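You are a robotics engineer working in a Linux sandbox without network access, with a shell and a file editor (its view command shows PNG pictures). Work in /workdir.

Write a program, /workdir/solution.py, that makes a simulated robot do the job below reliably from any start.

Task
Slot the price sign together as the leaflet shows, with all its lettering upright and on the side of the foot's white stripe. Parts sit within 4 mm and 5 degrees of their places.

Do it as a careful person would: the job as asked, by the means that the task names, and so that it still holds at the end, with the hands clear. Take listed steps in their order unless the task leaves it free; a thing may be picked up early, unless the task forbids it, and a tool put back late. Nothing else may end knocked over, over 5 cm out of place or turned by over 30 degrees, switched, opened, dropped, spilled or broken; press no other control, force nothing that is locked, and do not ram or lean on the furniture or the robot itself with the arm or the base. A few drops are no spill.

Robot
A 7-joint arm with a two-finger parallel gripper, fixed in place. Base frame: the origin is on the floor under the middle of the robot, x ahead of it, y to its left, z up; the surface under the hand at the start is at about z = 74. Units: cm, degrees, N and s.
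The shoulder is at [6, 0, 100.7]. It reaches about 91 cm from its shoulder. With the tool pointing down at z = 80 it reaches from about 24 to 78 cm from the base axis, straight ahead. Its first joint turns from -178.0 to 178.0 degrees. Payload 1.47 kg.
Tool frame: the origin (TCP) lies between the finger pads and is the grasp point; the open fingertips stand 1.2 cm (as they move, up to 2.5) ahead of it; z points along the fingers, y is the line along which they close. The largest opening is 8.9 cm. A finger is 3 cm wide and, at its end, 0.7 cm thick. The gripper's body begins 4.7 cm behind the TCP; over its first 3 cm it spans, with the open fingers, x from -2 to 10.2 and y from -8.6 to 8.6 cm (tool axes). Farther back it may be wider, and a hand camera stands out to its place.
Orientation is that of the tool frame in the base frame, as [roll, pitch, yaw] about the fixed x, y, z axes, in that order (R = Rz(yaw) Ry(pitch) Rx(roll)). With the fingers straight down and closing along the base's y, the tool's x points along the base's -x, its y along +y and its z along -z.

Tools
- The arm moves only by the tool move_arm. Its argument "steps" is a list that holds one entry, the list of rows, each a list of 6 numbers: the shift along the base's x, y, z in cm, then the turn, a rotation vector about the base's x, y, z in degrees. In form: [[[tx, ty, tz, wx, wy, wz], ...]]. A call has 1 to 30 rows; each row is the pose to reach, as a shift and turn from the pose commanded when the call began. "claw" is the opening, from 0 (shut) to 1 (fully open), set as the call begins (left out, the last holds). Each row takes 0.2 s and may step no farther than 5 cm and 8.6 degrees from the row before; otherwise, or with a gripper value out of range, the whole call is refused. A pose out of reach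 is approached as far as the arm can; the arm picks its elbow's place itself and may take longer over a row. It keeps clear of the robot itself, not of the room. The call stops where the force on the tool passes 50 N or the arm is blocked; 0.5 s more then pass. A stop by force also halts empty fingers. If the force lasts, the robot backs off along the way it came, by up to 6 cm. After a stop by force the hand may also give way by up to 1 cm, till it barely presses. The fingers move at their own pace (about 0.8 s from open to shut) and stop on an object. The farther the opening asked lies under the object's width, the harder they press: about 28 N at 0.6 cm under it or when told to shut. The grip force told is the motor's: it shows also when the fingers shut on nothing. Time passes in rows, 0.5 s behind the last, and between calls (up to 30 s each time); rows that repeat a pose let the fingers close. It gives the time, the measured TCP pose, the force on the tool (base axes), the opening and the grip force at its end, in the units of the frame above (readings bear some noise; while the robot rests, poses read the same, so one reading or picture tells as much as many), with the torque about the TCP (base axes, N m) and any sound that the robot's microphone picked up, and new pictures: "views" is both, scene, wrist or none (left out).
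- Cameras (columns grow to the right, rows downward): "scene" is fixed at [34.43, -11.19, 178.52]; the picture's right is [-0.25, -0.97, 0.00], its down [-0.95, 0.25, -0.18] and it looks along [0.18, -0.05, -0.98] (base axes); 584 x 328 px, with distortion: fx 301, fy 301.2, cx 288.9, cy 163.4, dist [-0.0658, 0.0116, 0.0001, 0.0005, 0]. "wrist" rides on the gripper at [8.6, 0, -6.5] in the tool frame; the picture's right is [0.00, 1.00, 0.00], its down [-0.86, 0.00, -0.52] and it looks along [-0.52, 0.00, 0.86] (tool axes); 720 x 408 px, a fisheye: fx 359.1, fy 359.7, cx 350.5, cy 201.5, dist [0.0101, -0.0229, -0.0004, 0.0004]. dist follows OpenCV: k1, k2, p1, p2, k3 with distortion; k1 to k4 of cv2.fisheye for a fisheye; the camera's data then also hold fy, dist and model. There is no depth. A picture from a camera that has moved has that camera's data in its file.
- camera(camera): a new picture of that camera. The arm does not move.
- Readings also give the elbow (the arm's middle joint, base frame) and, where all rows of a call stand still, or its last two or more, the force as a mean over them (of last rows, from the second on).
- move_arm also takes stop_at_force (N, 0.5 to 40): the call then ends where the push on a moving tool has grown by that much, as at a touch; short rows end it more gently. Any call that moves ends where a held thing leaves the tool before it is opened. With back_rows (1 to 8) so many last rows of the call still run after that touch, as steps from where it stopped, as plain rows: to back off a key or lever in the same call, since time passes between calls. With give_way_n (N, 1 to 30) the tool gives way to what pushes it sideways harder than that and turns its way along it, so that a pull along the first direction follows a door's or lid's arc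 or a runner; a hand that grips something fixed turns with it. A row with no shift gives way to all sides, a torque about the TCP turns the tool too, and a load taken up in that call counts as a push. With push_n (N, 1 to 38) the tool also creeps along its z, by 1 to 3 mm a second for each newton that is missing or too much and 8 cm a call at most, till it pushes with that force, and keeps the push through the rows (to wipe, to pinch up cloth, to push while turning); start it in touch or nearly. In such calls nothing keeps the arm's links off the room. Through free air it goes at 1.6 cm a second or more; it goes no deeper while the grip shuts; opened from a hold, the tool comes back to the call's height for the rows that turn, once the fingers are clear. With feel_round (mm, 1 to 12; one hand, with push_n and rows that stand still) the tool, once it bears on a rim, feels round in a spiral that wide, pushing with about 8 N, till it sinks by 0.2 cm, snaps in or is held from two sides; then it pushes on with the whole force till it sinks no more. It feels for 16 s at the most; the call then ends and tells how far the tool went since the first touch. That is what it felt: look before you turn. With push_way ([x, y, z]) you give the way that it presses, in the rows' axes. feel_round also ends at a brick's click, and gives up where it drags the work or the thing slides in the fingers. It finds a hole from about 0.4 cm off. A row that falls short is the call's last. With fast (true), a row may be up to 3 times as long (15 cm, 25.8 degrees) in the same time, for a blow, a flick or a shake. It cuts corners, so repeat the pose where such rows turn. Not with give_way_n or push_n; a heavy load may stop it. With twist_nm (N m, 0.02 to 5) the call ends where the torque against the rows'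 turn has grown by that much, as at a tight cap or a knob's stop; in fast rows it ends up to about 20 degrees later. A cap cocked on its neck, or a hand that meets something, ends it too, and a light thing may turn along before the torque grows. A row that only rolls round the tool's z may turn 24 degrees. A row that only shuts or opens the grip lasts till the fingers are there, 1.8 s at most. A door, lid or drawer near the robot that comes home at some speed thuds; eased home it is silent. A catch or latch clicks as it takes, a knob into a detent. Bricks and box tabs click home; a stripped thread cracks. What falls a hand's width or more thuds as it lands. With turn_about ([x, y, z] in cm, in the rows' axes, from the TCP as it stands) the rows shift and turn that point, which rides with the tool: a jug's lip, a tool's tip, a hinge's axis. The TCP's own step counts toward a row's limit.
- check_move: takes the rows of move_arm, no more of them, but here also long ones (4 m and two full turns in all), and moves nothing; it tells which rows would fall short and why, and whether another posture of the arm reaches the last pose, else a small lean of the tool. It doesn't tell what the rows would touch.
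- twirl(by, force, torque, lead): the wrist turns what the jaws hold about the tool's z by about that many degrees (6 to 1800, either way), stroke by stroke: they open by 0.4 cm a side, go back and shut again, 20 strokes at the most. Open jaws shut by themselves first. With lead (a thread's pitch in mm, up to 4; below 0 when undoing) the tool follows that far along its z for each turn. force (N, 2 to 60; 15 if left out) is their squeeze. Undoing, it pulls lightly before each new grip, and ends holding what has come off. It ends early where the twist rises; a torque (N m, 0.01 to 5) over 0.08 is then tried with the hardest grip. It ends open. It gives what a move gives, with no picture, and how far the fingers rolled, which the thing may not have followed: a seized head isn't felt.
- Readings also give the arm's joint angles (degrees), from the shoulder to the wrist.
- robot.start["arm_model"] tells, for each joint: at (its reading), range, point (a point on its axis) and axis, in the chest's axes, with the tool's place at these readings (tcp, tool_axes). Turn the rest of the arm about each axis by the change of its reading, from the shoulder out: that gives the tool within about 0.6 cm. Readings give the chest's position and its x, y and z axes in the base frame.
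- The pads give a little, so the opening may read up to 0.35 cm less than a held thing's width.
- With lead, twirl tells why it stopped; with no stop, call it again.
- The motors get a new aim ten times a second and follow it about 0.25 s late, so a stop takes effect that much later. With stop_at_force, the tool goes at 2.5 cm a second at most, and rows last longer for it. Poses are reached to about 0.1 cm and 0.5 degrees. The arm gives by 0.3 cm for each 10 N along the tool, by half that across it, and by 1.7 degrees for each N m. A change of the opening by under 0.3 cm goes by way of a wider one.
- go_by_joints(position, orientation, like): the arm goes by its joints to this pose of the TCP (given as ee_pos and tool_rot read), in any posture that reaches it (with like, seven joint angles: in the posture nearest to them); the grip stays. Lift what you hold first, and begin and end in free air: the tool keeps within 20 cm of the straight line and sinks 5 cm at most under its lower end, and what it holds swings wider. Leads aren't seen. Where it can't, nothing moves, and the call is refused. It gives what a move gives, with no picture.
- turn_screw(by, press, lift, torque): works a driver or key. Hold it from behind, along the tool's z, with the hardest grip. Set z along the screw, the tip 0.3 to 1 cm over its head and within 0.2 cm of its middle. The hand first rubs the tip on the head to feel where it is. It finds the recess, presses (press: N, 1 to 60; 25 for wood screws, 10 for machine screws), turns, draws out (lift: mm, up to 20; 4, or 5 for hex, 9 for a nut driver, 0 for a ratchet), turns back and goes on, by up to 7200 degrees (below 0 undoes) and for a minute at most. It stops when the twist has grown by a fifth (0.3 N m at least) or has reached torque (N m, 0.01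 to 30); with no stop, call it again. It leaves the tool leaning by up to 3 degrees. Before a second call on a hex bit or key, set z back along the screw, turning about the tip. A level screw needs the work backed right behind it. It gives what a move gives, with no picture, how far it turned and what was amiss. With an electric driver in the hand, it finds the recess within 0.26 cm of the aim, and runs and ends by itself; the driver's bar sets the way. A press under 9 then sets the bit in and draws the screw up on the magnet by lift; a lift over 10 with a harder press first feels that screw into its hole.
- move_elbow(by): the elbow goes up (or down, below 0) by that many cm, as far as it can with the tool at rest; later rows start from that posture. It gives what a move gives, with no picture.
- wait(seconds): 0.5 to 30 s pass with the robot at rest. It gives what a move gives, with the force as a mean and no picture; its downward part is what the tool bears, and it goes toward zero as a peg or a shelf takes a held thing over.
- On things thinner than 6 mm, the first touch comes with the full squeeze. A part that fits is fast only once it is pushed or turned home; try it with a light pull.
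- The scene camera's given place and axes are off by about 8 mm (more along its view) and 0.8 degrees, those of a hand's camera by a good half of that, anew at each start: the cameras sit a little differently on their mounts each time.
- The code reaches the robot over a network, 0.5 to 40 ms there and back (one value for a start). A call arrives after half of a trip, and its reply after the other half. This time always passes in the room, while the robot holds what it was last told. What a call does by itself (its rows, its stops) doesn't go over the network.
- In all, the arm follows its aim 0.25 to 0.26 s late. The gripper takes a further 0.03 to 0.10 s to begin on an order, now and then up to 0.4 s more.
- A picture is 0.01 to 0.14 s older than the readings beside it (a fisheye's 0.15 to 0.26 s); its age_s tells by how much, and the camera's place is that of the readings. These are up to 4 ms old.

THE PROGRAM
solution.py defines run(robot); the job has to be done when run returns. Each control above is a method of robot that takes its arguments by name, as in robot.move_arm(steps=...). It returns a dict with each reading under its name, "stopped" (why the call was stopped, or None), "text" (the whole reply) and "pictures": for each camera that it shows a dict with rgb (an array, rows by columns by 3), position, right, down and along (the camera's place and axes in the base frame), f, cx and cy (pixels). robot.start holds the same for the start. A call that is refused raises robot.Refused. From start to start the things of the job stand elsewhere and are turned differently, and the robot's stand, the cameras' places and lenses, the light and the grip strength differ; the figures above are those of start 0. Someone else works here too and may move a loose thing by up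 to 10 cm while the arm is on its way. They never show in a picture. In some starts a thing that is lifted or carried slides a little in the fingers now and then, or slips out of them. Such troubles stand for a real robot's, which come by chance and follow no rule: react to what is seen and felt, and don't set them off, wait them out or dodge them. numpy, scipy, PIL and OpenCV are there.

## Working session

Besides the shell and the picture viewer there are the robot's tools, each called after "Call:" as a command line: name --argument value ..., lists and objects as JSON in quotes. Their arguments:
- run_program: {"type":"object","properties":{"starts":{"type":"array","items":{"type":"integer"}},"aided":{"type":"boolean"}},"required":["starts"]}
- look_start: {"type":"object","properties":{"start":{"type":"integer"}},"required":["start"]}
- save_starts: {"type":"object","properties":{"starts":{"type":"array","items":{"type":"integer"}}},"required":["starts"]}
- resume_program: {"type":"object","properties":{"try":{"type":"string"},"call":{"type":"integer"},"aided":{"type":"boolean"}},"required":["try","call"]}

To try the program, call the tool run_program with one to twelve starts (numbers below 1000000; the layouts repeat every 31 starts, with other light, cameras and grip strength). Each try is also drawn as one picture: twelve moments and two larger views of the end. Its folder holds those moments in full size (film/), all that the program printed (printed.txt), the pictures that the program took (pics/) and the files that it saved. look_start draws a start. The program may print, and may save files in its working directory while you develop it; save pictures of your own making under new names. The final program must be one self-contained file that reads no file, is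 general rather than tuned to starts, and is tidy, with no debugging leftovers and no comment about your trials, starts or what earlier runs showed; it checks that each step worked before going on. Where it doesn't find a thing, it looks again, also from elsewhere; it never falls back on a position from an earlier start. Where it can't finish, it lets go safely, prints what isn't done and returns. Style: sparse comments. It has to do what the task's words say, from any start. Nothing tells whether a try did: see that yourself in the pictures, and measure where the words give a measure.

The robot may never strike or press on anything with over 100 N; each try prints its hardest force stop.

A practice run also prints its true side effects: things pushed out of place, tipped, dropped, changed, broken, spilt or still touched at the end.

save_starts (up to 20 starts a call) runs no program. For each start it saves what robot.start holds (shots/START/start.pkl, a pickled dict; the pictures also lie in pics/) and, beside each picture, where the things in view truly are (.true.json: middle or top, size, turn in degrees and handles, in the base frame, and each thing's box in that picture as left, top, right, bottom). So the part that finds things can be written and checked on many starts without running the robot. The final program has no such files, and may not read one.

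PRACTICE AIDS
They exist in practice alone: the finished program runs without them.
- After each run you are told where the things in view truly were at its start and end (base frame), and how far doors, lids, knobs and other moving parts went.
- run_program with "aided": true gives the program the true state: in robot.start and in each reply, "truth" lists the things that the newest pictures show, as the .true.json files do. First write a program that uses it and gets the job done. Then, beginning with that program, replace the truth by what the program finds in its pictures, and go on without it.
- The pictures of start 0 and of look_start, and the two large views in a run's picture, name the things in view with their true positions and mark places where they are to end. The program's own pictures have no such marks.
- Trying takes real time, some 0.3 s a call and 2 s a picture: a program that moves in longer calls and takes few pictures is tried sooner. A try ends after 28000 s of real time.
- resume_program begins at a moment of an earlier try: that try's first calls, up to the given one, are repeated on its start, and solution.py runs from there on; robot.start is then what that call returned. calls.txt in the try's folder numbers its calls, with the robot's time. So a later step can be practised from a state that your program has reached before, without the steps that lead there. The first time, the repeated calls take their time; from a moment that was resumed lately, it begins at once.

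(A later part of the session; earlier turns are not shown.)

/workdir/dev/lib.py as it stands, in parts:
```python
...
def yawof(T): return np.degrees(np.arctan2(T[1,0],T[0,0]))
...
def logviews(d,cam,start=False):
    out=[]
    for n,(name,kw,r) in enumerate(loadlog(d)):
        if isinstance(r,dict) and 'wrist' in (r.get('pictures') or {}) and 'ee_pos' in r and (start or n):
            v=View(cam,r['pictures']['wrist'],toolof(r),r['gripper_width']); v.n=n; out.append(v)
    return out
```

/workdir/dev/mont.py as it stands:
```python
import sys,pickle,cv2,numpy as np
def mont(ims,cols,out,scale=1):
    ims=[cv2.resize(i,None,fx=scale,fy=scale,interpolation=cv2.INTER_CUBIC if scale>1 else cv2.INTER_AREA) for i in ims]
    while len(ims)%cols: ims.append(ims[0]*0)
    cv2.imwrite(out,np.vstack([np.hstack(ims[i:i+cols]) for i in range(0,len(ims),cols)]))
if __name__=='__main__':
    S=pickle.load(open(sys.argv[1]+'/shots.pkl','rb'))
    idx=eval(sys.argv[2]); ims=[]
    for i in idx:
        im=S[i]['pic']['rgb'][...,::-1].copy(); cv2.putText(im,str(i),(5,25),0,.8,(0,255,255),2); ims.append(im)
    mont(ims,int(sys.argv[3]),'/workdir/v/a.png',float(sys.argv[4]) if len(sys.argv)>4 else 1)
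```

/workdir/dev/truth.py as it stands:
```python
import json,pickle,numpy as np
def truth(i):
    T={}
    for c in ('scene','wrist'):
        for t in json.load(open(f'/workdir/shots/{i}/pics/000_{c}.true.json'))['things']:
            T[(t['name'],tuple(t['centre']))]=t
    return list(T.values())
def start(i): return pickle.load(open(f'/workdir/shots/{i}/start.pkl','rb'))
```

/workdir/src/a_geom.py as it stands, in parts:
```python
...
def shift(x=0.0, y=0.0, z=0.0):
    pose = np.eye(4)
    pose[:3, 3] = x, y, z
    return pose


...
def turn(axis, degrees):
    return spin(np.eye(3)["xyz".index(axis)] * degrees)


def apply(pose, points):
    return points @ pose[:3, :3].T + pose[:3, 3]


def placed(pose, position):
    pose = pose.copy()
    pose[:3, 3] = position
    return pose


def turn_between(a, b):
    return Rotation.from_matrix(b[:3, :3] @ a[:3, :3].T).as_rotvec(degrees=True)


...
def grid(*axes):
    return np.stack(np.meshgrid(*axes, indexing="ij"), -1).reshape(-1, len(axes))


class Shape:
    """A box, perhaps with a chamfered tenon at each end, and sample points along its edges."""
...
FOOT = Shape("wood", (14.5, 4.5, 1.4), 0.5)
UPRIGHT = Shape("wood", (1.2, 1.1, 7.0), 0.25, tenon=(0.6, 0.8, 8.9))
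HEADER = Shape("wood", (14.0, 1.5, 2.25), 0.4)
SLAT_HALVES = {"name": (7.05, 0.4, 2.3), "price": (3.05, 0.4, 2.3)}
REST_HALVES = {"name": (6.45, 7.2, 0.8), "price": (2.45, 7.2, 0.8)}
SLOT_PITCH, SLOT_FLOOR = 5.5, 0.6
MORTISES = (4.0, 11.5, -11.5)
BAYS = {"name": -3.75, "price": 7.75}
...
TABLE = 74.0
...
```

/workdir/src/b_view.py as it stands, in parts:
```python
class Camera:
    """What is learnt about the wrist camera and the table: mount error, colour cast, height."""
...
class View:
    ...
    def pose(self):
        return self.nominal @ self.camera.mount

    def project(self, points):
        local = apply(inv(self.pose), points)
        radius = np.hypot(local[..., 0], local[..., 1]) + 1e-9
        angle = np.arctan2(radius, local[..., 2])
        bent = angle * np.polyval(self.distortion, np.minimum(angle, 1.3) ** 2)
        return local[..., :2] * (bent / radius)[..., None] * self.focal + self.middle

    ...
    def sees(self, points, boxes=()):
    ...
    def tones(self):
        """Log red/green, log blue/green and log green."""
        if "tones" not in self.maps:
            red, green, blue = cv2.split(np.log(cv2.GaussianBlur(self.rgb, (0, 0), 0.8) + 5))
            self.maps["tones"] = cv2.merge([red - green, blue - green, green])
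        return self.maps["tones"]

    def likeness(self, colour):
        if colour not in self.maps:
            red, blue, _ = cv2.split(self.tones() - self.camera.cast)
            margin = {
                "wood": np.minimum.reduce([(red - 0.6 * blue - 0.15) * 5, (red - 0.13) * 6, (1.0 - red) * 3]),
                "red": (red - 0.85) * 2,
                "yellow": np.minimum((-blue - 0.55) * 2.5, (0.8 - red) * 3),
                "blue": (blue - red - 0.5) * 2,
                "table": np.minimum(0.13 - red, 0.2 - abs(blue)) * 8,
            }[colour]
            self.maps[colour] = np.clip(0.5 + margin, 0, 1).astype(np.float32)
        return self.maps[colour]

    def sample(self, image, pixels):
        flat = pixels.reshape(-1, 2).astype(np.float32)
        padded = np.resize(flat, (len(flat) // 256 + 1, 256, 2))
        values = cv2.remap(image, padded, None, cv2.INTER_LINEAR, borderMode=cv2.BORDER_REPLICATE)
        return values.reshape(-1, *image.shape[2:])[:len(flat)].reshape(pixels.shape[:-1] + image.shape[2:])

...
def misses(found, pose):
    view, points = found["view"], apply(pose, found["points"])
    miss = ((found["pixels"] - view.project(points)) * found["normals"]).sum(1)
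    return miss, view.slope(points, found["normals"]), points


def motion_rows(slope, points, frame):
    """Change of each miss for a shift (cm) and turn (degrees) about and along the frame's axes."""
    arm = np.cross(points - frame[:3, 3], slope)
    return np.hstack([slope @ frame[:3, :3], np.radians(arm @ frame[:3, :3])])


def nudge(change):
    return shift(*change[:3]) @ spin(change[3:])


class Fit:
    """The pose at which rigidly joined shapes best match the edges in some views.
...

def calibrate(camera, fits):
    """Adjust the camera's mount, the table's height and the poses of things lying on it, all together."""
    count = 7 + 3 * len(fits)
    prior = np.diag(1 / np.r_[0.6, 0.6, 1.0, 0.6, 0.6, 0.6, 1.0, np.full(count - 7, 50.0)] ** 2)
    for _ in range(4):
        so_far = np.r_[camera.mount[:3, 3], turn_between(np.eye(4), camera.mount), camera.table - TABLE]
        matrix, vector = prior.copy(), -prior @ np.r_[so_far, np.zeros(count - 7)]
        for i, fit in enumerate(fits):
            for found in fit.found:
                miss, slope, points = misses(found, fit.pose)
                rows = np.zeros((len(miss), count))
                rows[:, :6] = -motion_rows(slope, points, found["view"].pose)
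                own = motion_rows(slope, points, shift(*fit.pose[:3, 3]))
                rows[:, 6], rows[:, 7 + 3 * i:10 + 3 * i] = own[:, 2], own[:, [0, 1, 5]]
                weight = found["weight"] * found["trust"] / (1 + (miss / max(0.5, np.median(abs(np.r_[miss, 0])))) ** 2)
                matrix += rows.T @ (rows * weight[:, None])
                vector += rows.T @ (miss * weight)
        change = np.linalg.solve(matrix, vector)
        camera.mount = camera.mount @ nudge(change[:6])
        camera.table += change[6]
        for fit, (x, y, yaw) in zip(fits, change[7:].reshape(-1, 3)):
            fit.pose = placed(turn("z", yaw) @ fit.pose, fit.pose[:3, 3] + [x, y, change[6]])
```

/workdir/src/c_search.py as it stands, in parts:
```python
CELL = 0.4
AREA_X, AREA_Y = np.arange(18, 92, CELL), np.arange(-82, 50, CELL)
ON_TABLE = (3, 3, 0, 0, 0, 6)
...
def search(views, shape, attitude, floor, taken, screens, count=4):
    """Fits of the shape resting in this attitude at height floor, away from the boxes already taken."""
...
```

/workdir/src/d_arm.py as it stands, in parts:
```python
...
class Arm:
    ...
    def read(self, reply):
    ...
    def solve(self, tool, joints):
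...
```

View /workdir/v/a.png

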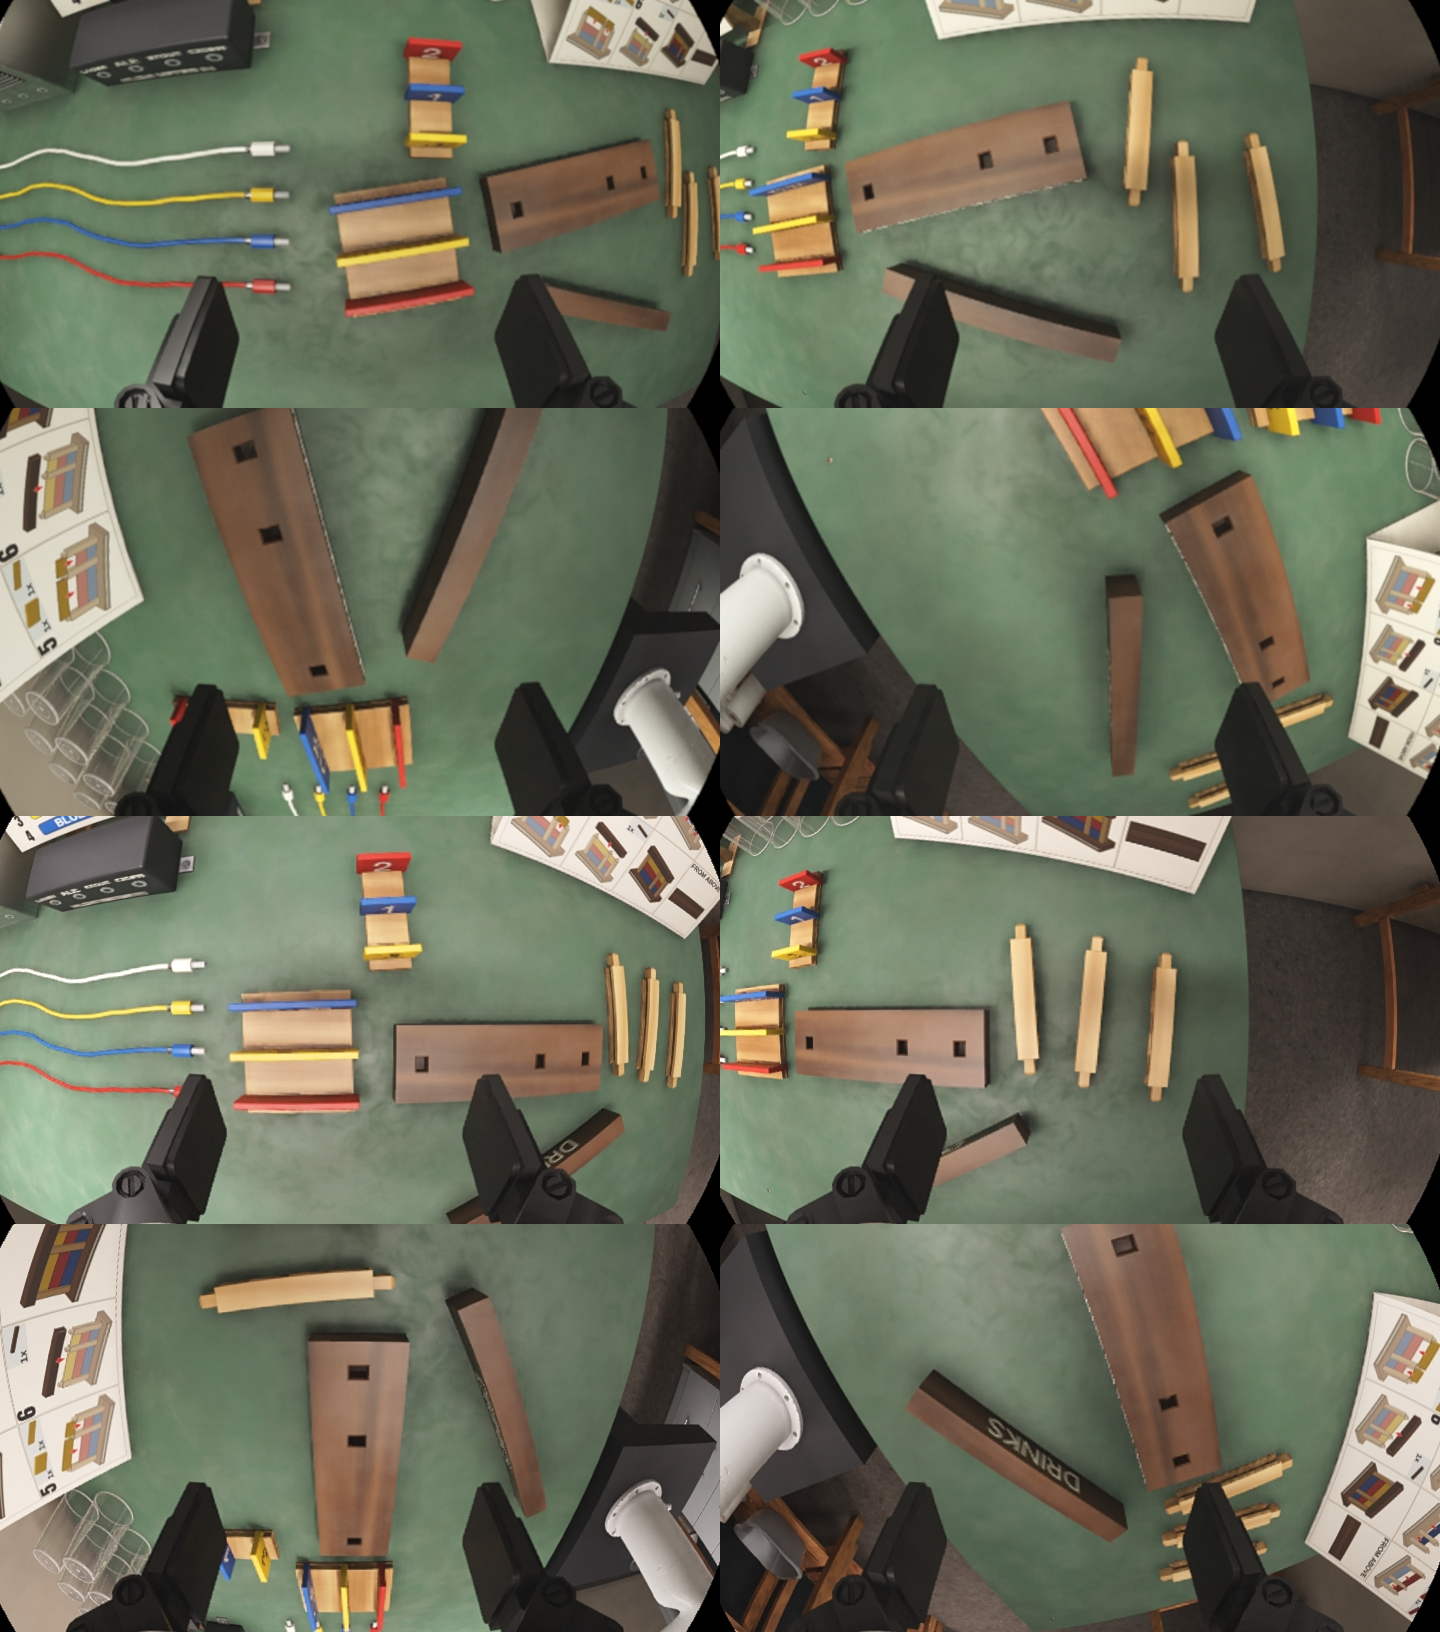

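```bash
cd /workdir/dev && cat > t2.py <<'EOF'
from lib import *
from truth import truth
import time
ims=[]
for s in (1,5,8,11,14,17,21,22,25,27,29,30):
    cam=Camera(); V=logviews(f'../runs/010_start{s}',cam)
    pts=grid(np.arange(36,78,1.),np.arange(-55,12,1.),[74])
    t=np.vstack([v.sample(v.tones(),v.project(pts[v.sees(pts)])) for v in V])
    t=t[t[:,0]<np.percentile(t[:,0],60)]
    cam.cast=np.median(t,0)
    print(s,cam.cast,np.percentile(t,[5,95],axis=0).ravel())
    for th in truth(s):
        if 'slat' in th['name'] and 'rest' not in th['name'] and 'name' in th['name'] or th['name'] in('sign foot','header rail','name slat rest') or ('upright' in th['name']):
            T=shift(*th['centre'])@turn('z',th['yaw'])
            if 'upright' in th['name']: P=apply(T,grid([0],np.linspace(-6,6,9),[1.1]))
            elif 'rest' in th['name']: P=apply(T,grid(np.linspace(-5,5,9),[-2.7,2.7],[.8]))
            else: P=apply(T,grid(np.linspace(-.8,.8,9)*th['size'][0]/2,[0],[th['size'][2]/2]))
            x=np.vstack([v.sample(v.tones(),v.project(P[v.sees(P)])) for v in V])-cam.cast
            if s in (1,8,14,21,27): print('   ',th['name'],np.percentile(x,[15,50,85],axis=0).T.ravel())
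EOF
python3 t2.py
```

```text
1 [-0.16 -0.23  4.78] [-0.21 -0.26  4.54 -0.11 -0.19  5.  ]
    sign foot [ 0.39  0.45  0.48 -0.05 -0.02  0.03 -0.55 -0.32 -0.01]
    grooved upright [ 0.31  0.35  0.36 -0.18 -0.16 -0.12  0.11  0.24  0.53]
    grooved upright [ 0.38  0.39  0.4  -0.25 -0.2  -0.19 -0.01  0.17  0.29]
    grooved upright [ 0.36  0.37  0.38 -0.2  -0.19 -0.17  0.23  0.26  0.27]
    blue name slat [-0.18 -0.14 -0.05  0.37  0.58  0.62 -0.11  0.1   0.19]
    red name slat [ 0.49  0.99  1.14 -0.2   0.02  0.06 -0.55 -0.33  0.07]
    yellow name slat [ 0.22  0.29  0.38 -0.74 -0.65 -0.44  0.3   0.44  0.68]
    header rail [ 0.32  0.38  0.46 -0.03  0.02  0.09 -0.51 -0.28 -0.01]
    name slat rest [ 0.36  0.38  0.48 -0.3  -0.19 -0.05  0.2   0.28  0.43]
5 [-0.13 -0.2   4.85] [-0.17 -0.22  4.56 -0.09 -0.16  5.04]
8 [-0.19 -0.16  4.54] [-0.23 -0.19  4.33 -0.15 -0.13  4.71]
    sign foot [ 0.41  0.48  0.49 -0.06 -0.04  0.03 -0.78 -0.29 -0.21]
    grooved upright [ 0.36  0.37  0.39 -0.2  -0.17 -0.13  0.37  0.46  0.52]
    grooved upright [ 0.35  0.38  0.38 -0.2  -0.17 -0.12  0.42  0.46  0.49]
    grooved upright [ 0.33  0.35  0.36 -0.14 -0.12 -0.1   0.46  0.52  0.54]
    blue name slat [-0.09 -0.02  0.03  0.51  0.57  0.62 -0.17 -0.03  0.01]
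    red name slat [ 0.75  1.    1.23  0.03  0.04  0.06 -0.48 -0.19  0.05]
    yellow name slat [ 0.31  0.33  0.36 -1.   -0.44 -0.42  0.51  0.54  0.59]
    header rail [ 0.4   0.43  0.49 -0.07  0.01  0.04 -0.42 -0.14 -0.04]
11 [-0.22 -0.16  4.53] [-0.26 -0.19  4.31 -0.17 -0.13  4.71]
14 [-0.16 -0.24  4.38] [-0.2  -0.28  4.13 -0.11 -0.21  4.67]
    sign foot [ 0.37  0.46  0.49 -0.05 -0.01  0.05 -0.71 -0.13  0.05]
    grooved upright [ 0.32  0.34  0.38 -0.23 -0.17 -0.15  0.45  0.54  0.59]
    grooved upright [ 0.35  0.38  0.39 -0.27 -0.19 -0.13  0.36  0.43  0.53]
    grooved upright [ 0.35  0.36  0.37 -0.2  -0.18 -0.16  0.39  0.43  0.48]
    blue name slat [-0.23 -0.05  0.16  0.47  0.56  0.66 -0.44  0.09  0.33]
    red name slat [ 1.11  1.14  1.21 -0.03 -0.02  0.03 -0.74 -0.5  -0.17]
    yellow name slat [ 0.26  0.28  0.35 -0.75 -0.72 -0.68  0.29  0.69  0.83]
    header rail [ 0.39  0.47  0.51 -0.08 -0.02  0.04 -0.37 -0.08  0.04]
    name slat rest [ 0.34  0.36  0.47 -0.31 -0.2  -0.02  0.39  0.48  0.65]
17 [-0.19 -0.17  4.78] [-0.24 -0.19  4.46 -0.14 -0.12  4.97]
21 [-0.19 -0.2   4.64] [-0.23 -0.22  4.41 -0.15 -0.17  4.8 ]
    sign foot [ 0.47  0.5   0.53 -0.11 -0.08 -0.03 -0.67 -0.31 -0.2 ]
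    grooved upright [ 0.33  0.36  0.39 -0.18 -0.16 -0.15  0.28  0.31  0.41]
    grooved upright [ 0.28  0.36  0.39 -0.18 -0.14 -0.1   0.21  0.24  0.35]
    grooved upright [ 0.33  0.34  0.35 -0.13 -0.11 -0.1   0.41  0.46  0.47]
    blue name slat [-0.11  0.1   0.3   0.19  0.39  0.52  0.12  0.2   0.27]
    red name slat [ 0.12  0.24  0.29 -0.03 -0.01  0.05 -0.08 -0.01  0.1 ]
    yellow name slat [ 0.18  0.34  0.44 -0.61 -0.41 -0.3   0.21  0.36  0.42]
    header rail [ 0.36  0.41  0.47 -0.01  0.02  0.07 -0.36 -0.11  0.  ]
22 [-0.18 -0.2   4.62] [-0.22 -0.23  4.38 -0.14 -0.17  4.78]
25 [-0.12 -0.21  4.88] [-0.17 -0.24  4.57 -0.08 -0.18  5.05]
27 [-0.11 -0.25  4.39] [-0.14 -0.28  4.12 -0.07 -0.23  4.6 ]
    sign foot [ 0.35  0.46  0.49 -0.04 -0.03  0.07 -0.66 -0.12  0.08]
    grooved upright [ 0.33  0.37  0.39 -0.25 -0.22 -0.18  0.47  0.59  0.66]
    grooved upright [ 0.36  0.39  0.4  -0.29 -0.25 -0.2   0.41  0.49  0.6 ]
    grooved upright [ 0.34  0.35  0.36 -0.2  -0.17 -0.14  0.33  0.6   0.62]
    blue name slat [-0.02  0.15  0.16  0.36  0.38  0.45  0.32  0.39  0.44]Traceback (most recent call last):
  File "/workdir/dev/t2.py", line 19, in <module>
    if s in (1,8,14,21,27): print('   ',th['name'],np.percentile(x,[15,50,85],axis=0).T.ravel())
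                                                   ~~~~~~~~~~~~~^^^^^^^^^^^^^^^^^^^^^
    return _quantile_unchecked(
        a, q, axis, out, overwrite_input, method, keepdims, weights)
    return _ureduce(a,
                    func=_quantile_ureduce_func,
    ...<5 lines>...
                    overwrite_input=overwrite_input,
                    method=method)
    r = func(a, **kwargs)
    result = _quantile(arr,
                       quantiles=q,
    ...<2 lines>...
                       out=out,
                       weights=wgt)
    slices_having_nans = np.isnan(arr[-1, ...])
                                  ~~~^^^^^^^^^
IndexError: index -1 is out of bounds for axis 0 with size 0
```

```bash
cd /workdir && python3 - <<'EOF'
import re
p='src/b_view.py'; s=open(p).read()
s=s.replace('''                "wood": np.minimum.reduce([(red - 0.6 * blue - 0.15) * 5, (red - 0.13) * 6, (1.0 - red) * 3]),
                "red": (red - 0.85) * 2,
                "yellow": np.minimum((-blue - 0.55) * 2.5, (0.8 - red) * 3),
                "blue": (blue - red - 0.5) * 2,
''','''                "wood": np.minimum.reduce([(red - 0.6 * blue - 0.15) * 5, (red - 0.13) * 6, (0.85 - red) * 3,
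                                           (blue + 0.6) * 3]),
                "red": (red + 0.7 * np.minimum(blue, 0) - 0.62) * 2.5,
                "yellow": (-blue - 0.38 - 0.8 * np.maximum(red - 0.38, 0)) * 3,
                "blue": (blue - 0.5 * np.maximum(red - 0.2, 0) - 0.24) * 3,
''')
open(p,'w').write(s)
EOF
cd dev && cat > t3.py <<'EOF'
from lib import *
ims=[]
for s,k in ((21,0),(27,0),(14,0),(8,3),(21,1),(1,2)):
    cam=Camera(); V=logviews(f'../runs/010_start{s}',cam)
    pts=grid(np.arange(36,78,1.),np.arange(-55,12,1.),[74])
    t=np.vstack([v.sample(v.tones(),v.project(pts[v.sees(pts)])) for v in V])
    t=t[t[:,0]<np.percentile(t[:,0],60)]
    cam.cast=np.median(t,0)
    v=V[k]
    r,y,b,w=[v.likeness(c) for c in('red','yellow','blue','wood')]
    m=np.dstack([b*255+w*70,y*255+w*70,np.maximum(r,y)*255+w*70])
    ims+=[np.clip(v.rgb,0,255).astype('u1')[...,::-1],np.clip(m,0,255).astype('u1')]
mont(ims[:8],2,'../v/a.png')
EOF
python3 t3.py
```

```text
(no output)
```

View /workdir/v/a.png

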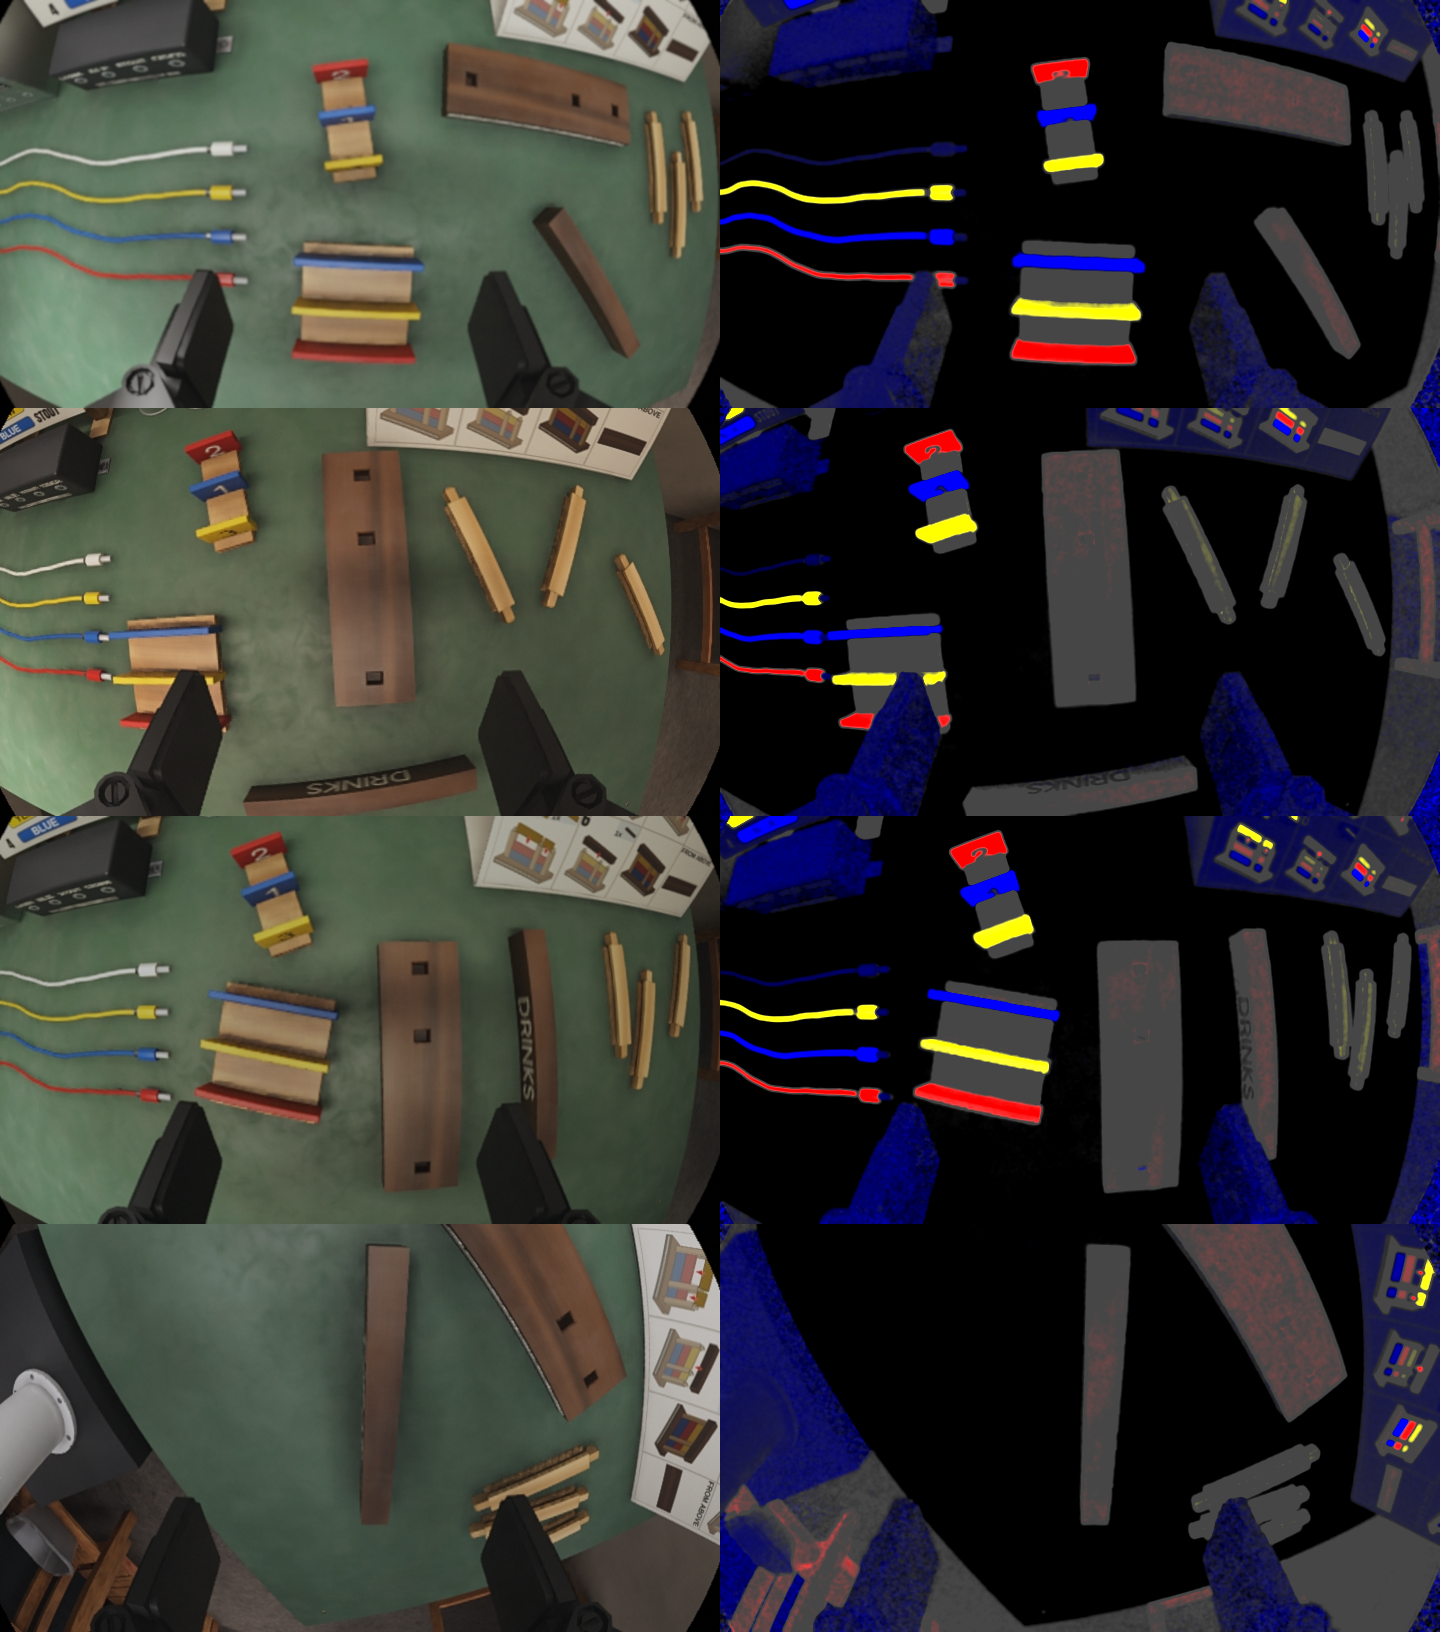

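```bash
cd /workdir && python3 - <<'EOF'
p='src/b_view.py'; s=open(p).read()
s=s.replace('''"blue": (blue - 0.5 * np.maximum(red - 0.2, 0) - 0.24) * 3,''','''"blue": (blue - 0.6 * np.maximum(red, 0) - 0.21) * 3,''')
open(p,'w').write(s)
EOF
cat > src/e_scene.py <<'EOF'


LYING = turn("x", 90)
ALONE = np.eye(4)


class Part:
    def __init__(self, name, shape, kind):
        self.name, self.shape, self.kind = name, shape, kind
        self.pose = None
        self.facing_known = kind == "upright"
        self.place = None

    @property
    def boxes(self):
        return [] if self.pose is None else [(self.pose, half) for half in self.shape.boxes[:2]]


class Scene:
    """Where everything is. A part that sits in the sign has a place, its pose in the foot's frame."""

    def __init__(self, camera):
        self.camera = camera
        self.foot, self.header = Part("foot", FOOT, "foot"), Part("header", HEADER, "header")
        self.uprights = [Part("upright", UPRIGHT, "upright") for _ in MORTISES]
        self.slats = [Part(f"{colour} {kind} slat", Shape(colour, half, 0.2), kind)
                      for colour in ROWS for kind, half in SLAT_HALVES.items()]
        self.parts = [self.foot] + self.slats + [self.header] + self.uprights
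        self.rests = {}

    def boxes(self, *without):
        rests = [(pose, REST_HALVES[kind]) for kind, pose in self.rests.items()]
        return rests + [box for part in self.parts if part not in without for box in part.boxes]

    def learn_cast(self, views):
        points = grid(np.arange(36.0, 78), np.arange(-55.0, 12), [TABLE])
        tones = np.vstack([view.sample(view.tones(), view.project(points[view.sees(points)])) for view in views])
        self.camera.cast = np.median(tones[tones[:, 0] < np.percentile(tones[:, 0], 60)], 0)

    def rests_on(self, part):
        """Ways in which the part may rest: its attitude and the height under it."""
        table = self.camera.table
        if part.kind == "upright":
            return [(LYING, table)]
        if part.kind in BAYS:
            return [(ALONE, table + SLOT_FLOOR)]
        return [(ALONE, table)]

    def find(self, part, views):
        others = self.boxes(part)
        fits = [fit for attitude, floor in self.rests_on(part)
                for fit in search(views, part.shape, attitude, floor, others, [])]
        return fits
EOF
cd dev && cat > t4.py <<'EOF'
from lib import *
from truth import truth
import time
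def err(s,part,pose):
    nm={'foot':'sign foot','header':'header rail','upright':'grooved upright'}.get(part.name,part.name)
    c=[t for t in truth(s%31) if t['name']==nm]
    t=min(c,key=lambda t:norm(np.array(t['centre'])-pose[:3,3]))
    return np.r_[pose[:3,3]-t['centre'],(yawof(pose)-t['yaw']+90)%180-90]
if __name__=='__main__':
  for s in map(int,sys.argv[1:]):
    cam=Camera(); V=logviews(f'../runs/010_start{s}',cam); sc=Scene(cam); sc.learn_cast(V); t0=time.time()
    for part in sc.parts:
        fits=sc.find(part,V)
        print(s,part.name,' | '.join(f'{err(s,part,f.pose)} {f.seen:.0f} {f.match:.2f} {f.tint:.2f}' for f in fits),round(time.time()-t0,1))
        if fits: part.pose=fits[0].pose
EOF
python3 t4.py 21 1
```

```text
21 foot [-0.33  0.18 -0.   -0.88] 707 0.25 0.98 | [ 0.26  7.44 -0.   -0.86] 632 0.05 0.82 | [-1.   -7.84 -0.   -0.69] 686 0.13 0.80 | [-56.5  -16.38  -0.     0.11] 185 0.15 0.84 1.1
21 blue name slat [ 0.26 -0.65 -0.    0.2 ] 892 0.27 0.99 | [ 2.66 25.87 -0.    6.41] 214 0.30 0.96 | [ 2.91 22.26 -0.    7.04] 274 0.22 0.93 | [ 0.38  1.94 -0.    0.04] 801 0.09 0.92 1.9
21 blue price slat [-13.49  20.48  -0.    -3.56] 134 0.15 0.98 | [-13.5   20.47  -0.    -7.54] 182 0.18 0.97 | [-14.13  28.23  -0.    -6.3 ] 127 0.20 0.94 | [ 0.03  0.06 -0.   -1.1 ] 478 0.40 0.89 2.7
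21 red name slat [ 0.14  0.19  0.   -0.88] 863 0.26 0.94 | [ 0.14  0.87  0.   -0.71] 863 0.16 0.91 | [ 0.22 -0.96 -0.   -2.88] 862 0.25 0.92 | [ 0.58  4.17 -0.    3.25] 878 0.12 0.72 3.6
21 red price slat [ 0.13 -0.03 -0.    0.38] 378 0.42 0.79 | [  0.36  -2.62  -0.   -18.92] 310 0.12 0.68 | [-0.41  2.7   0.   -2.2 ] 446 0.23 0.39 | [ 17.81 -43.98   0.   -12.54] 143 0.25 0.05 4.4
21 yellow name slat [ 0.43  0.15 -0.   -0.39] 906 0.30 0.84 | [12.87 25.51 -0.    7.07] 216 0.22 0.91 | [13.11 22.08 -0.    8.34] 294 0.39 0.81 | [ 0.44  0.31 -0.   -0.36] 901 0.42 0.84 5.3
21 yellow price slat [ 0.08  0.01  0.   -0.29] 478 0.28 0.99 | [ -3.56  34.2   -0.   -13.35] 116 0.23 0.88 | [-3.38 21.14 -0.   -2.87] 136 0.24 0.86 | [ -3.46  35.39  -0.   -17.02] 168 0.34 0.80 6.0
21 header [0.16 0.58 0.05 0.88] 727 0.27 0.99 | [-4.23 -3.52  0.05 -0.3 ] 676 0.04 0.87 | [ 4.92  4.35  0.05 -0.25] 737 0.03 0.76 | [-28.52  -7.23   0.05  48.23] 198 0.14 0.87 7.0
21 upright [-15.2   47.48  -0.    75.91] 607 0.17 0.98 | [-0.06  0.34 -0.   -0.52] 282 0.40 1.00 | [-21.    47.74  -0.    84.12] 632 0.18 0.98 | [-0.12  0.06  0.    0.3 ] 514 0.24 1.00 7.9
21 upright [-0.06  0.34 -0.   -0.52] 282 0.40 1.00 | [-21.    47.74  -0.    84.12] 632 0.18 0.98 | [-0.12  0.06  0.    0.3 ] 514 0.24 1.00 | [-0.16  0.24  0.   -0.36] 467 0.27 1.00 8.8
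21 upright [-21.    47.74  -0.    84.12] 632 0.18 0.98 | [-0.12  0.06  0.    0.3 ] 514 0.24 1.00 | [-0.16  0.24  0.   -0.36] 467 0.27 1.00 | [-1.86  0.11  0.   -2.  ] 482 0.18 0.98 9.8
1 foot [-0.31 -0.72 -0.   -0.25] 612 0.32 0.97 | [ 1.59 -9.09 -0.   -0.17] 534 0.09 0.89 | [-1.79  5.88 -0.   -0.35] 666 0.06 0.84 | [-4.54 16.67 -0.    2.12] 602 0.10 0.80 1.0
1 blue name slat [-5.1  23.76  0.   -4.62] 379 0.32 0.91 | [-0.22  0.17  0.    0.16] 782 0.31 0.80 | [-5.22 27.62 -0.   -6.  ] 314 0.12 0.90 | [-4.87 20.32 -0.   -5.02] 445 0.12 0.81 1.7
1 blue price slat [-0.03 -0.72  0.   -0.1 ] 423 0.55 0.85 | [-12.89   7.85  -0.     8.96] 404 0.31 0.75 | [-12.     2.11   0.    11.48] 490 0.25 0.83 | [-12.1    2.83  -0.    11.93] 477 0.22 0.83 2.5
1 red name slat [-0.39 -0.64 -0.   -0.06] 740 0.37 0.82 | [-1.03  3.   -0.    0.38] 704 0.06 0.78 | [-1.69  6.75 -0.    1.02] 666 0.18 0.63 | [-0.48 -0.12 -0.    0.37] 735 0.10 0.82 3.4
1 red price slat [-0.01 -0.69  0.   -0.07] 362 0.70 0.82 | [-0.15 -3.82 -0.   -5.34] 431 0.22 0.42 | [ 0.02  1.91 -0.    1.72] 336 0.20 0.54 | [-27.67   0.65   0.    10.49] 458 0.24 0.38 4.2
1 yellow name slat [-0.38  0.9  -0.    0.42] 829 0.15 0.87 | [ 5.29 24.74  0.   -4.57] 320 0.44 0.90 | [ 5.62 21.26  0.   -3.52] 413 0.29 0.78 | [ 5.14 29.08 -0.   -5.62] 229 0.26 0.97 5.1
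1 yellow price slat [-0.05 -0.12 -0.    0.62] 559 0.31 0.93 | [-6.47 24.45  0.    4.89] 240 0.43 0.88 | [-6.94 29.55 -0.    8.5 ] 136 0.15 0.81 | [-7.02 35.9  -0.    1.83] 116 0.40 1.00 6.0
1 header [-0.63 -0.62  0.05  1.78] 571 0.24 0.81 | [-2.25 -7.08  0.05  2.38] 575 0.06 0.72 | [0.92 5.85 0.05 2.41] 599 0.13 0.67 | [ 14.99 -15.64   0.05 -78.85] 449 0.20 0.43 7.0
1 upright [-0.12 -0.9   0.   -0.19] 277 0.68 1.00 | [-0.13 -1.01  0.    1.98] 441 0.44 1.00 | [-0.1  -1.    0.   -1.58] 489 0.47 1.00 | [-15.09  45.66  -0.   -64.13] 630 0.17 0.99 7.9
1 upright [-0.13 -1.01  0.    1.98] 441 0.44 1.00 | [-0.1  -1.    0.   -1.58] 489 0.47 1.00 | [-15.09  45.66  -0.   -64.13] 630 0.17 0.99 | [ -8.19  46.92   0.   -76.25] 657 0.20 0.99 8.9
1 upright [-0.1  -1.    0.   -1.58] 489 0.47 1.00 | [-15.09  45.66  -0.   -64.13] 630 0.17 0.99 | [ -8.19  46.92   0.   -76.25] 657 0.20 0.99 | [ 1.64 -0.95  0.   -2.15] 479 0.24 0.98 9.9
```

```bash
cd /workdir && python3 - <<'EOF'
p='src/e_scene.py'; s=open(p).read()
i=s.index('    def find(self')
s=s[:i]+'''    def find(self, part, views):
        others = self.boxes(part)
        fits = [fit for attitude, floor in self.rests_on(part)
                for fit in search(views, part.shape, attitude, floor, others, [])]
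        return fits

    def calibrate(self, views, parts, reaches):
        for reach in reaches:
            sightings = []
            for part in parts:
                freedom = (2, 2, 2 if reach > 0.5 else 0.05, 0, 0, 3)
                fits = [Fit([(part.shape, ALONE)], part.pose, [view], freedom, reach, self.boxes(part)) for view in views]
                sightings.append((part, [fit.found[0] for fit in fits if fit.good]))
            calibrate(self.camera, [(part, found) for part, found in sightings if found])
'''
open(p,'w').write(s)
p='src/b_view.py'; s=open(p).read()
i=s.index('def calibrate')
s=s[:i]+'''def calibrate(camera, sightings):
    """Adjust the camera's mount, the table's height and the poses of parts lying on it, all together."""
    count = 7 + 3 * len(sightings)
    prior = np.diag(1 / np.r_[0.6, 0.6, 1.0, 0.6, 0.6, 0.6, 1.0, np.full(count - 7, 50.0)] ** 2)
    for _ in range(4):
        so_far = np.r_[camera.mount[:3, 3], turn_between(np.eye(4), camera.mount), camera.table - TABLE]
        matrix, vector = prior.copy(), -prior @ np.r_[so_far, np.zeros(count - 7)]
        for i, (part, edges) in enumerate(sightings):
            for found in edges:
                miss, slope, points = misses(found, part.pose)
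                rows = np.zeros((len(miss), count))
                rows[:, :6] = -motion_rows(slope, points, found["view"].pose)
                own = motion_rows(slope, points, shift(*part.pose[:3, 3]))
                rows[:, 6], rows[:, 7 + 3 * i:10 + 3 * i] = own[:, 2], own[:, [0, 1, 5]]
                weight = found["weight"] * found["trust"] / (1 + (miss / max(0.5, np.median(abs(miss)))) ** 2)
                matrix += rows.T @ (rows * weight[:, None])
                vector += rows.T @ (miss * weight)
        change = np.linalg.solve(matrix, vector)
        camera.mount = camera.mount @ nudge(change[:6])
        camera.table += change[6]
        for (part, _), (x, y, yaw) in zip(sightings, change[7:].reshape(-1, 3)):
            part.pose = placed(turn("z", yaw) @ part.pose, part.pose[:3, 3] + [x, y, change[6]])
'''
open(p,'w').write(s)
p='src/c_search.py'; s=open(p).read()
s=s.replace("AREA_X, AREA_Y = np.arange(18, 92, CELL), np.arange(-82, 50, CELL)","AREA_X, AREA_Y = np.arange(22, 90, CELL), np.arange(-76, 40, CELL)")
open(p,'w').write(s)
EOF
cd dev && cat > t5.py <<'EOF'
from t4 import *
for s in map(int,sys.argv[1:]):
    cam=Camera(); V=logviews(f'../runs/010_start{s}',cam); sc=Scene(cam); sc.learn_cast(V); t0=time.time()
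    sc.foot.pose=sc.find(sc.foot,V)[0].pose
    sc.calibrate(V,[sc.foot],(1.5,.6))
    print(s,cam.mount[:3,3],turn_between(np.eye(4),cam.mount),round(cam.table,2))
    for part in sc.parts:
        fits=sc.find(part,V)
        fits.sort(key=lambda f:-f.match*min(f.tint,.8)*min(f.seen,300)**.5)
        print('  ',part.name,' | '.join(f'{err(s,part,f.pose)} {f.seen:.0f} {f.match:.2f} {f.tint:.2f}' for f in fits[:2]))
        if fits: part.pose=fits[0].pose
    sc.calibrate(V,sc.parts,(.6,.3))
    print(s,cam.mount[:3,3],turn_between(np.eye(4),cam.mount),round(cam.table,2),round(time.time()-t0,1))
    for part in sc.parts:
        f=Fit([(part.shape,ALONE)],part.pose,V,ON_TABLE,.4,sc.boxes(part))
        print('     ',part.name,f'{err(s,part,f.pose)} {f.seen:.0f} {f.match:.2f} {f.tint:.2f}')
EOF
python3 t5.py 21 1 5
```

```text
21 [ 0.11 -0.31 -0.76] [-0.63 -0.05 -0.29] 73.96
   foot [-0.06 -0.   -0.04 -0.49] 717 0.85 0.99 | [-0.73 -8.44 -0.04 -0.53] 684 0.10 0.82
   blue name slat [ 0.02  0.05 -0.04  0.44] 835 0.84 0.98 | [ 2.32 26.2  -0.04  6.71] 239 0.41 0.96
   blue price slat [-0.02  0.04 -0.04 -0.55] 478 0.78 0.86 | [-14.    20.78  -0.04  -4.48] 169 0.41 1.00
   red name slat [-0.02  0.04 -0.04  0.34] 912 0.71 0.94 | [-0.03  0.15 -0.04  0.4 ] 915 0.40 0.94
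   red price slat [ 0.04 -0.02 -0.04 -0.09] 366 0.65 0.81 | [  0.33  -2.68  -0.04 -12.82] 310 0.20 0.63
   yellow name slat [ 0.02 -0.   -0.04  0.37] 914 0.81 0.83 | [12.68 25.87 -0.04  7.39] 247 0.44 0.97
   yellow price slat [ 0.01  0.02 -0.04  0.13] 478 0.59 1.00 | [-3.55 21.51 -0.04 -2.72] 164 0.41 0.95
   header [-0.    0.08  0.01  0.16] 774 0.85 0.99 | [-9.74 -8.42  0.01  0.09] 621 0.12 0.67
   upright [-0.02 -0.02 -0.04  0.53] 507 0.68 1.00 | [ 0.01  0.03 -0.04 -0.02] 315 0.62 1.00
   upright [ 0.01  0.03 -0.04 -0.02] 315 0.62 1.00 | [-1.84 -0.05 -0.04  0.22] 451 0.34 1.00
   upright [-1.84 -0.05 -0.04  0.22] 451 0.34 1.00 | [ 1.62 -0.   -0.04 -0.39] 403 0.31 1.00
21 [ 0.04 -0.22 -0.91] [-0.58  0.03 -0.31] 74.07 12.7
      foot [-0.04  0.01  0.07 -0.4 ] 711 0.76 0.99
      blue name slat [-0.03  0.08  0.07  0.55] 842 0.83 0.99
      blue price slat [-0.06  0.06  0.07 -0.48] 478 0.79 0.86
      red name slat [-0.06  0.06  0.07  0.32] 920 0.70 0.94
      red price slat [-0.01  0.    0.07 -0.36] 360 0.69 0.82
      yellow name slat [-0.02  0.02  0.07  0.37] 914 0.79 0.84
      yellow price slat [-0.03  0.03  0.07  0.29] 478 0.59 0.99
      header [-0.01  0.07  0.12  0.19] 770 0.87 0.99
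      upright [-0.05 -0.02  0.07  0.55] 492 0.82 1.00
      upright [-0.03  0.03  0.07 -0.02] 318 0.89 1.00
      upright [-1.87 -0.31 -0.04 -1.18] 454 0.31 1.00
1 [-0.59  0.01  0.29] [ 0.16 -0.09 -0.02] 74.12
   foot [-0.05  0.03  0.12 -0.05] 616 0.88 1.00 | [ 1.77 -7.9   0.12 -0.1 ] 544 0.08 0.90
   blue name slat [ 0.05 -0.06  0.12 -0.34] 785 0.83 0.83 | [-4.99 24.33  0.12 -5.16] 348 0.33 0.98
   blue price slat [-0.03 -0.07  0.12  0.13] 382 0.76 0.92 | [-16.86  24.91   0.12   2.91] 229 0.40 0.99
   red name slat [-0.07  0.    0.12 -0.34] 730 0.88 0.99 | [-0.64  3.91  0.12 -0.93] 692 0.25 0.86
   red price slat [-0.05 -0.03  0.12  0.37] 351 0.77 0.86 | [-0.24 -3.19  0.12 -7.72] 451 0.24 0.41
   yellow name slat [ 0.02  0.04  0.12 -0.42] 840 0.84 0.99 | [ 0.02  0.04  0.12 -0.42] 840 0.84 0.99
   yellow price slat [-0.03  0.    0.12  0.25] 559 0.73 1.00 | [-6.65 39.22  0.12 -4.46] 116 0.34 0.79
   header [-0.03 -0.03  0.17 -0.26] 557 0.94 0.98 | [ 2.06  7.6   0.17 -0.25] 597 0.14 0.67
   upright [-0.08  0.02  0.12  0.57] 442 0.87 1.00 | [-0.02  0.05  0.12 -0.41] 285 0.82 1.00
   upright [-0.02  0.05  0.12 -0.41] 285 0.82 1.00 | [-0.    0.05  0.12 -0.09] 472 0.74 1.00
   upright [-0.    0.05  0.12 -0.09] 472 0.74 1.00 | [ -8.14  47.56   0.12 -76.33] 638 0.27 0.98
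1 [-0.55 -0.    0.26] [ 0.17 -0.13 -0.1 ] 74.07 11.8
      foot [-0.01  0.03  0.07  0.02] 616 0.90 1.00
      blue name slat [ 0.03 -0.02  0.07 -0.19] 785 0.85 0.83
      blue price slat [-0.01 -0.04  0.07  0.2 ] 382 0.76 0.92
      red name slat [-0.08 -0.02  0.07 -0.21] 732 0.93 1.00
      red price slat [-0.02  0.    0.07  0.29] 352 0.77 0.85
      yellow name slat [ 0.01  0.04  0.07 -0.26] 842 0.81 0.99
      yellow price slat [-0.02  0.03  0.07  0.48] 559 0.78 1.00
      header [-0.03 -0.05  0.12 -0.24] 561 0.94 0.98
      upright [-0.01  0.    0.07  0.68] 444 0.87 1.00
      upright [ 0.04  0.    0.07 -0.35] 285 0.81 1.00
      upright [ 0.04  0.01  0.07 -0.04] 471 0.75 1.00
5 [ 0.29  0.07 -0.89] [-0.49  0.23  0.17] 74.16
   foot [-0.09 -0.03  0.16 -0.32] 593 0.97 1.00 | [-0.12 -5.95  0.16 -0.3 ] 610 0.14 0.96
   blue name slat [-0.05 -0.07  0.16 -0.69] 597 0.74 0.91 | [-0.05 -0.1   0.16 -0.71] 598 0.74 0.91
   blue price slat [-0.06 -0.02  0.16 -0.48] 391 0.72 0.90 | [-16.84  30.91   0.16  -1.94] 168 0.30 1.00
   red name slat [-0.07 -0.03  0.16 -0.4 ] 712 0.84 0.96 | [-0.07 -0.03  0.16 -0.39] 712 0.83 0.96
   red price slat [-0.14 -0.01  0.16 -0.12] 310 0.70 0.88 | [ -0.11  -2.73   0.16 -18.77] 310 0.20 0.65
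   yellow name slat [-0.04 -0.11  0.16 -0.53] 622 0.84 0.75 | [-0.04 -0.19  0.16 -0.52] 627 0.47 0.75
   yellow price slat [-0.15  0.09  0.16 -0.18] 478 0.66 0.92 | [-0.13 -0.01  0.16  0.44] 478 0.62 0.92
   header [-0.04  0.02  0.21  0.23] 512 0.96 0.99 | [-6.65 12.36  0.21  0.14] 303 0.24 0.69
   upright [-0.07  0.07  0.16 -0.34] 426 0.82 1.00 | [-0.06  0.04  0.16  0.07] 744 0.76 1.00
   upright [-0.06  0.04  0.16  0.07] 744 0.76 1.00 | [-0.14  0.02  0.16 -0.08] 457 0.76 1.00
   upright [-0.14  0.02  0.16 -0.08] 457 0.76 1.00 | [ 1.63 -0.1   0.16 -0.14] 444 0.25 1.00
5 [ 0.27  0.21 -0.87] [-0.19  0.22  0.14] 74.0 11.8
      foot [-0.05 -0.01 -0.   -0.32] 591 0.92 1.00
      blue name slat [-0.02  0.   -0.   -0.6 ] 618 0.90 0.91
      blue price slat [ 0.02  0.03 -0.   -0.28] 391 0.79 0.89
      red name slat [-0.05 -0.   -0.   -0.44] 712 0.85 0.96
      red price slat [-0.01  0.01 -0.   -0.05] 310 0.80 0.87
      yellow name slat [-0.02 -0.07 -0.   -0.53] 622 0.87 0.73
      yellow price slat [-0.07  0.04 -0.    0.34] 478 0.72 0.93
      header [-0.07 -0.    0.05  0.39] 502 0.95 0.99
      upright [-0.    0.07 -0.   -0.34] 416 0.86 1.00
      upright [-0.02  0.04 -0.    0.09] 742 0.82 1.00
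      upright [-0.08 -0.   -0.   -0.19] 459 0.81 1.00
```

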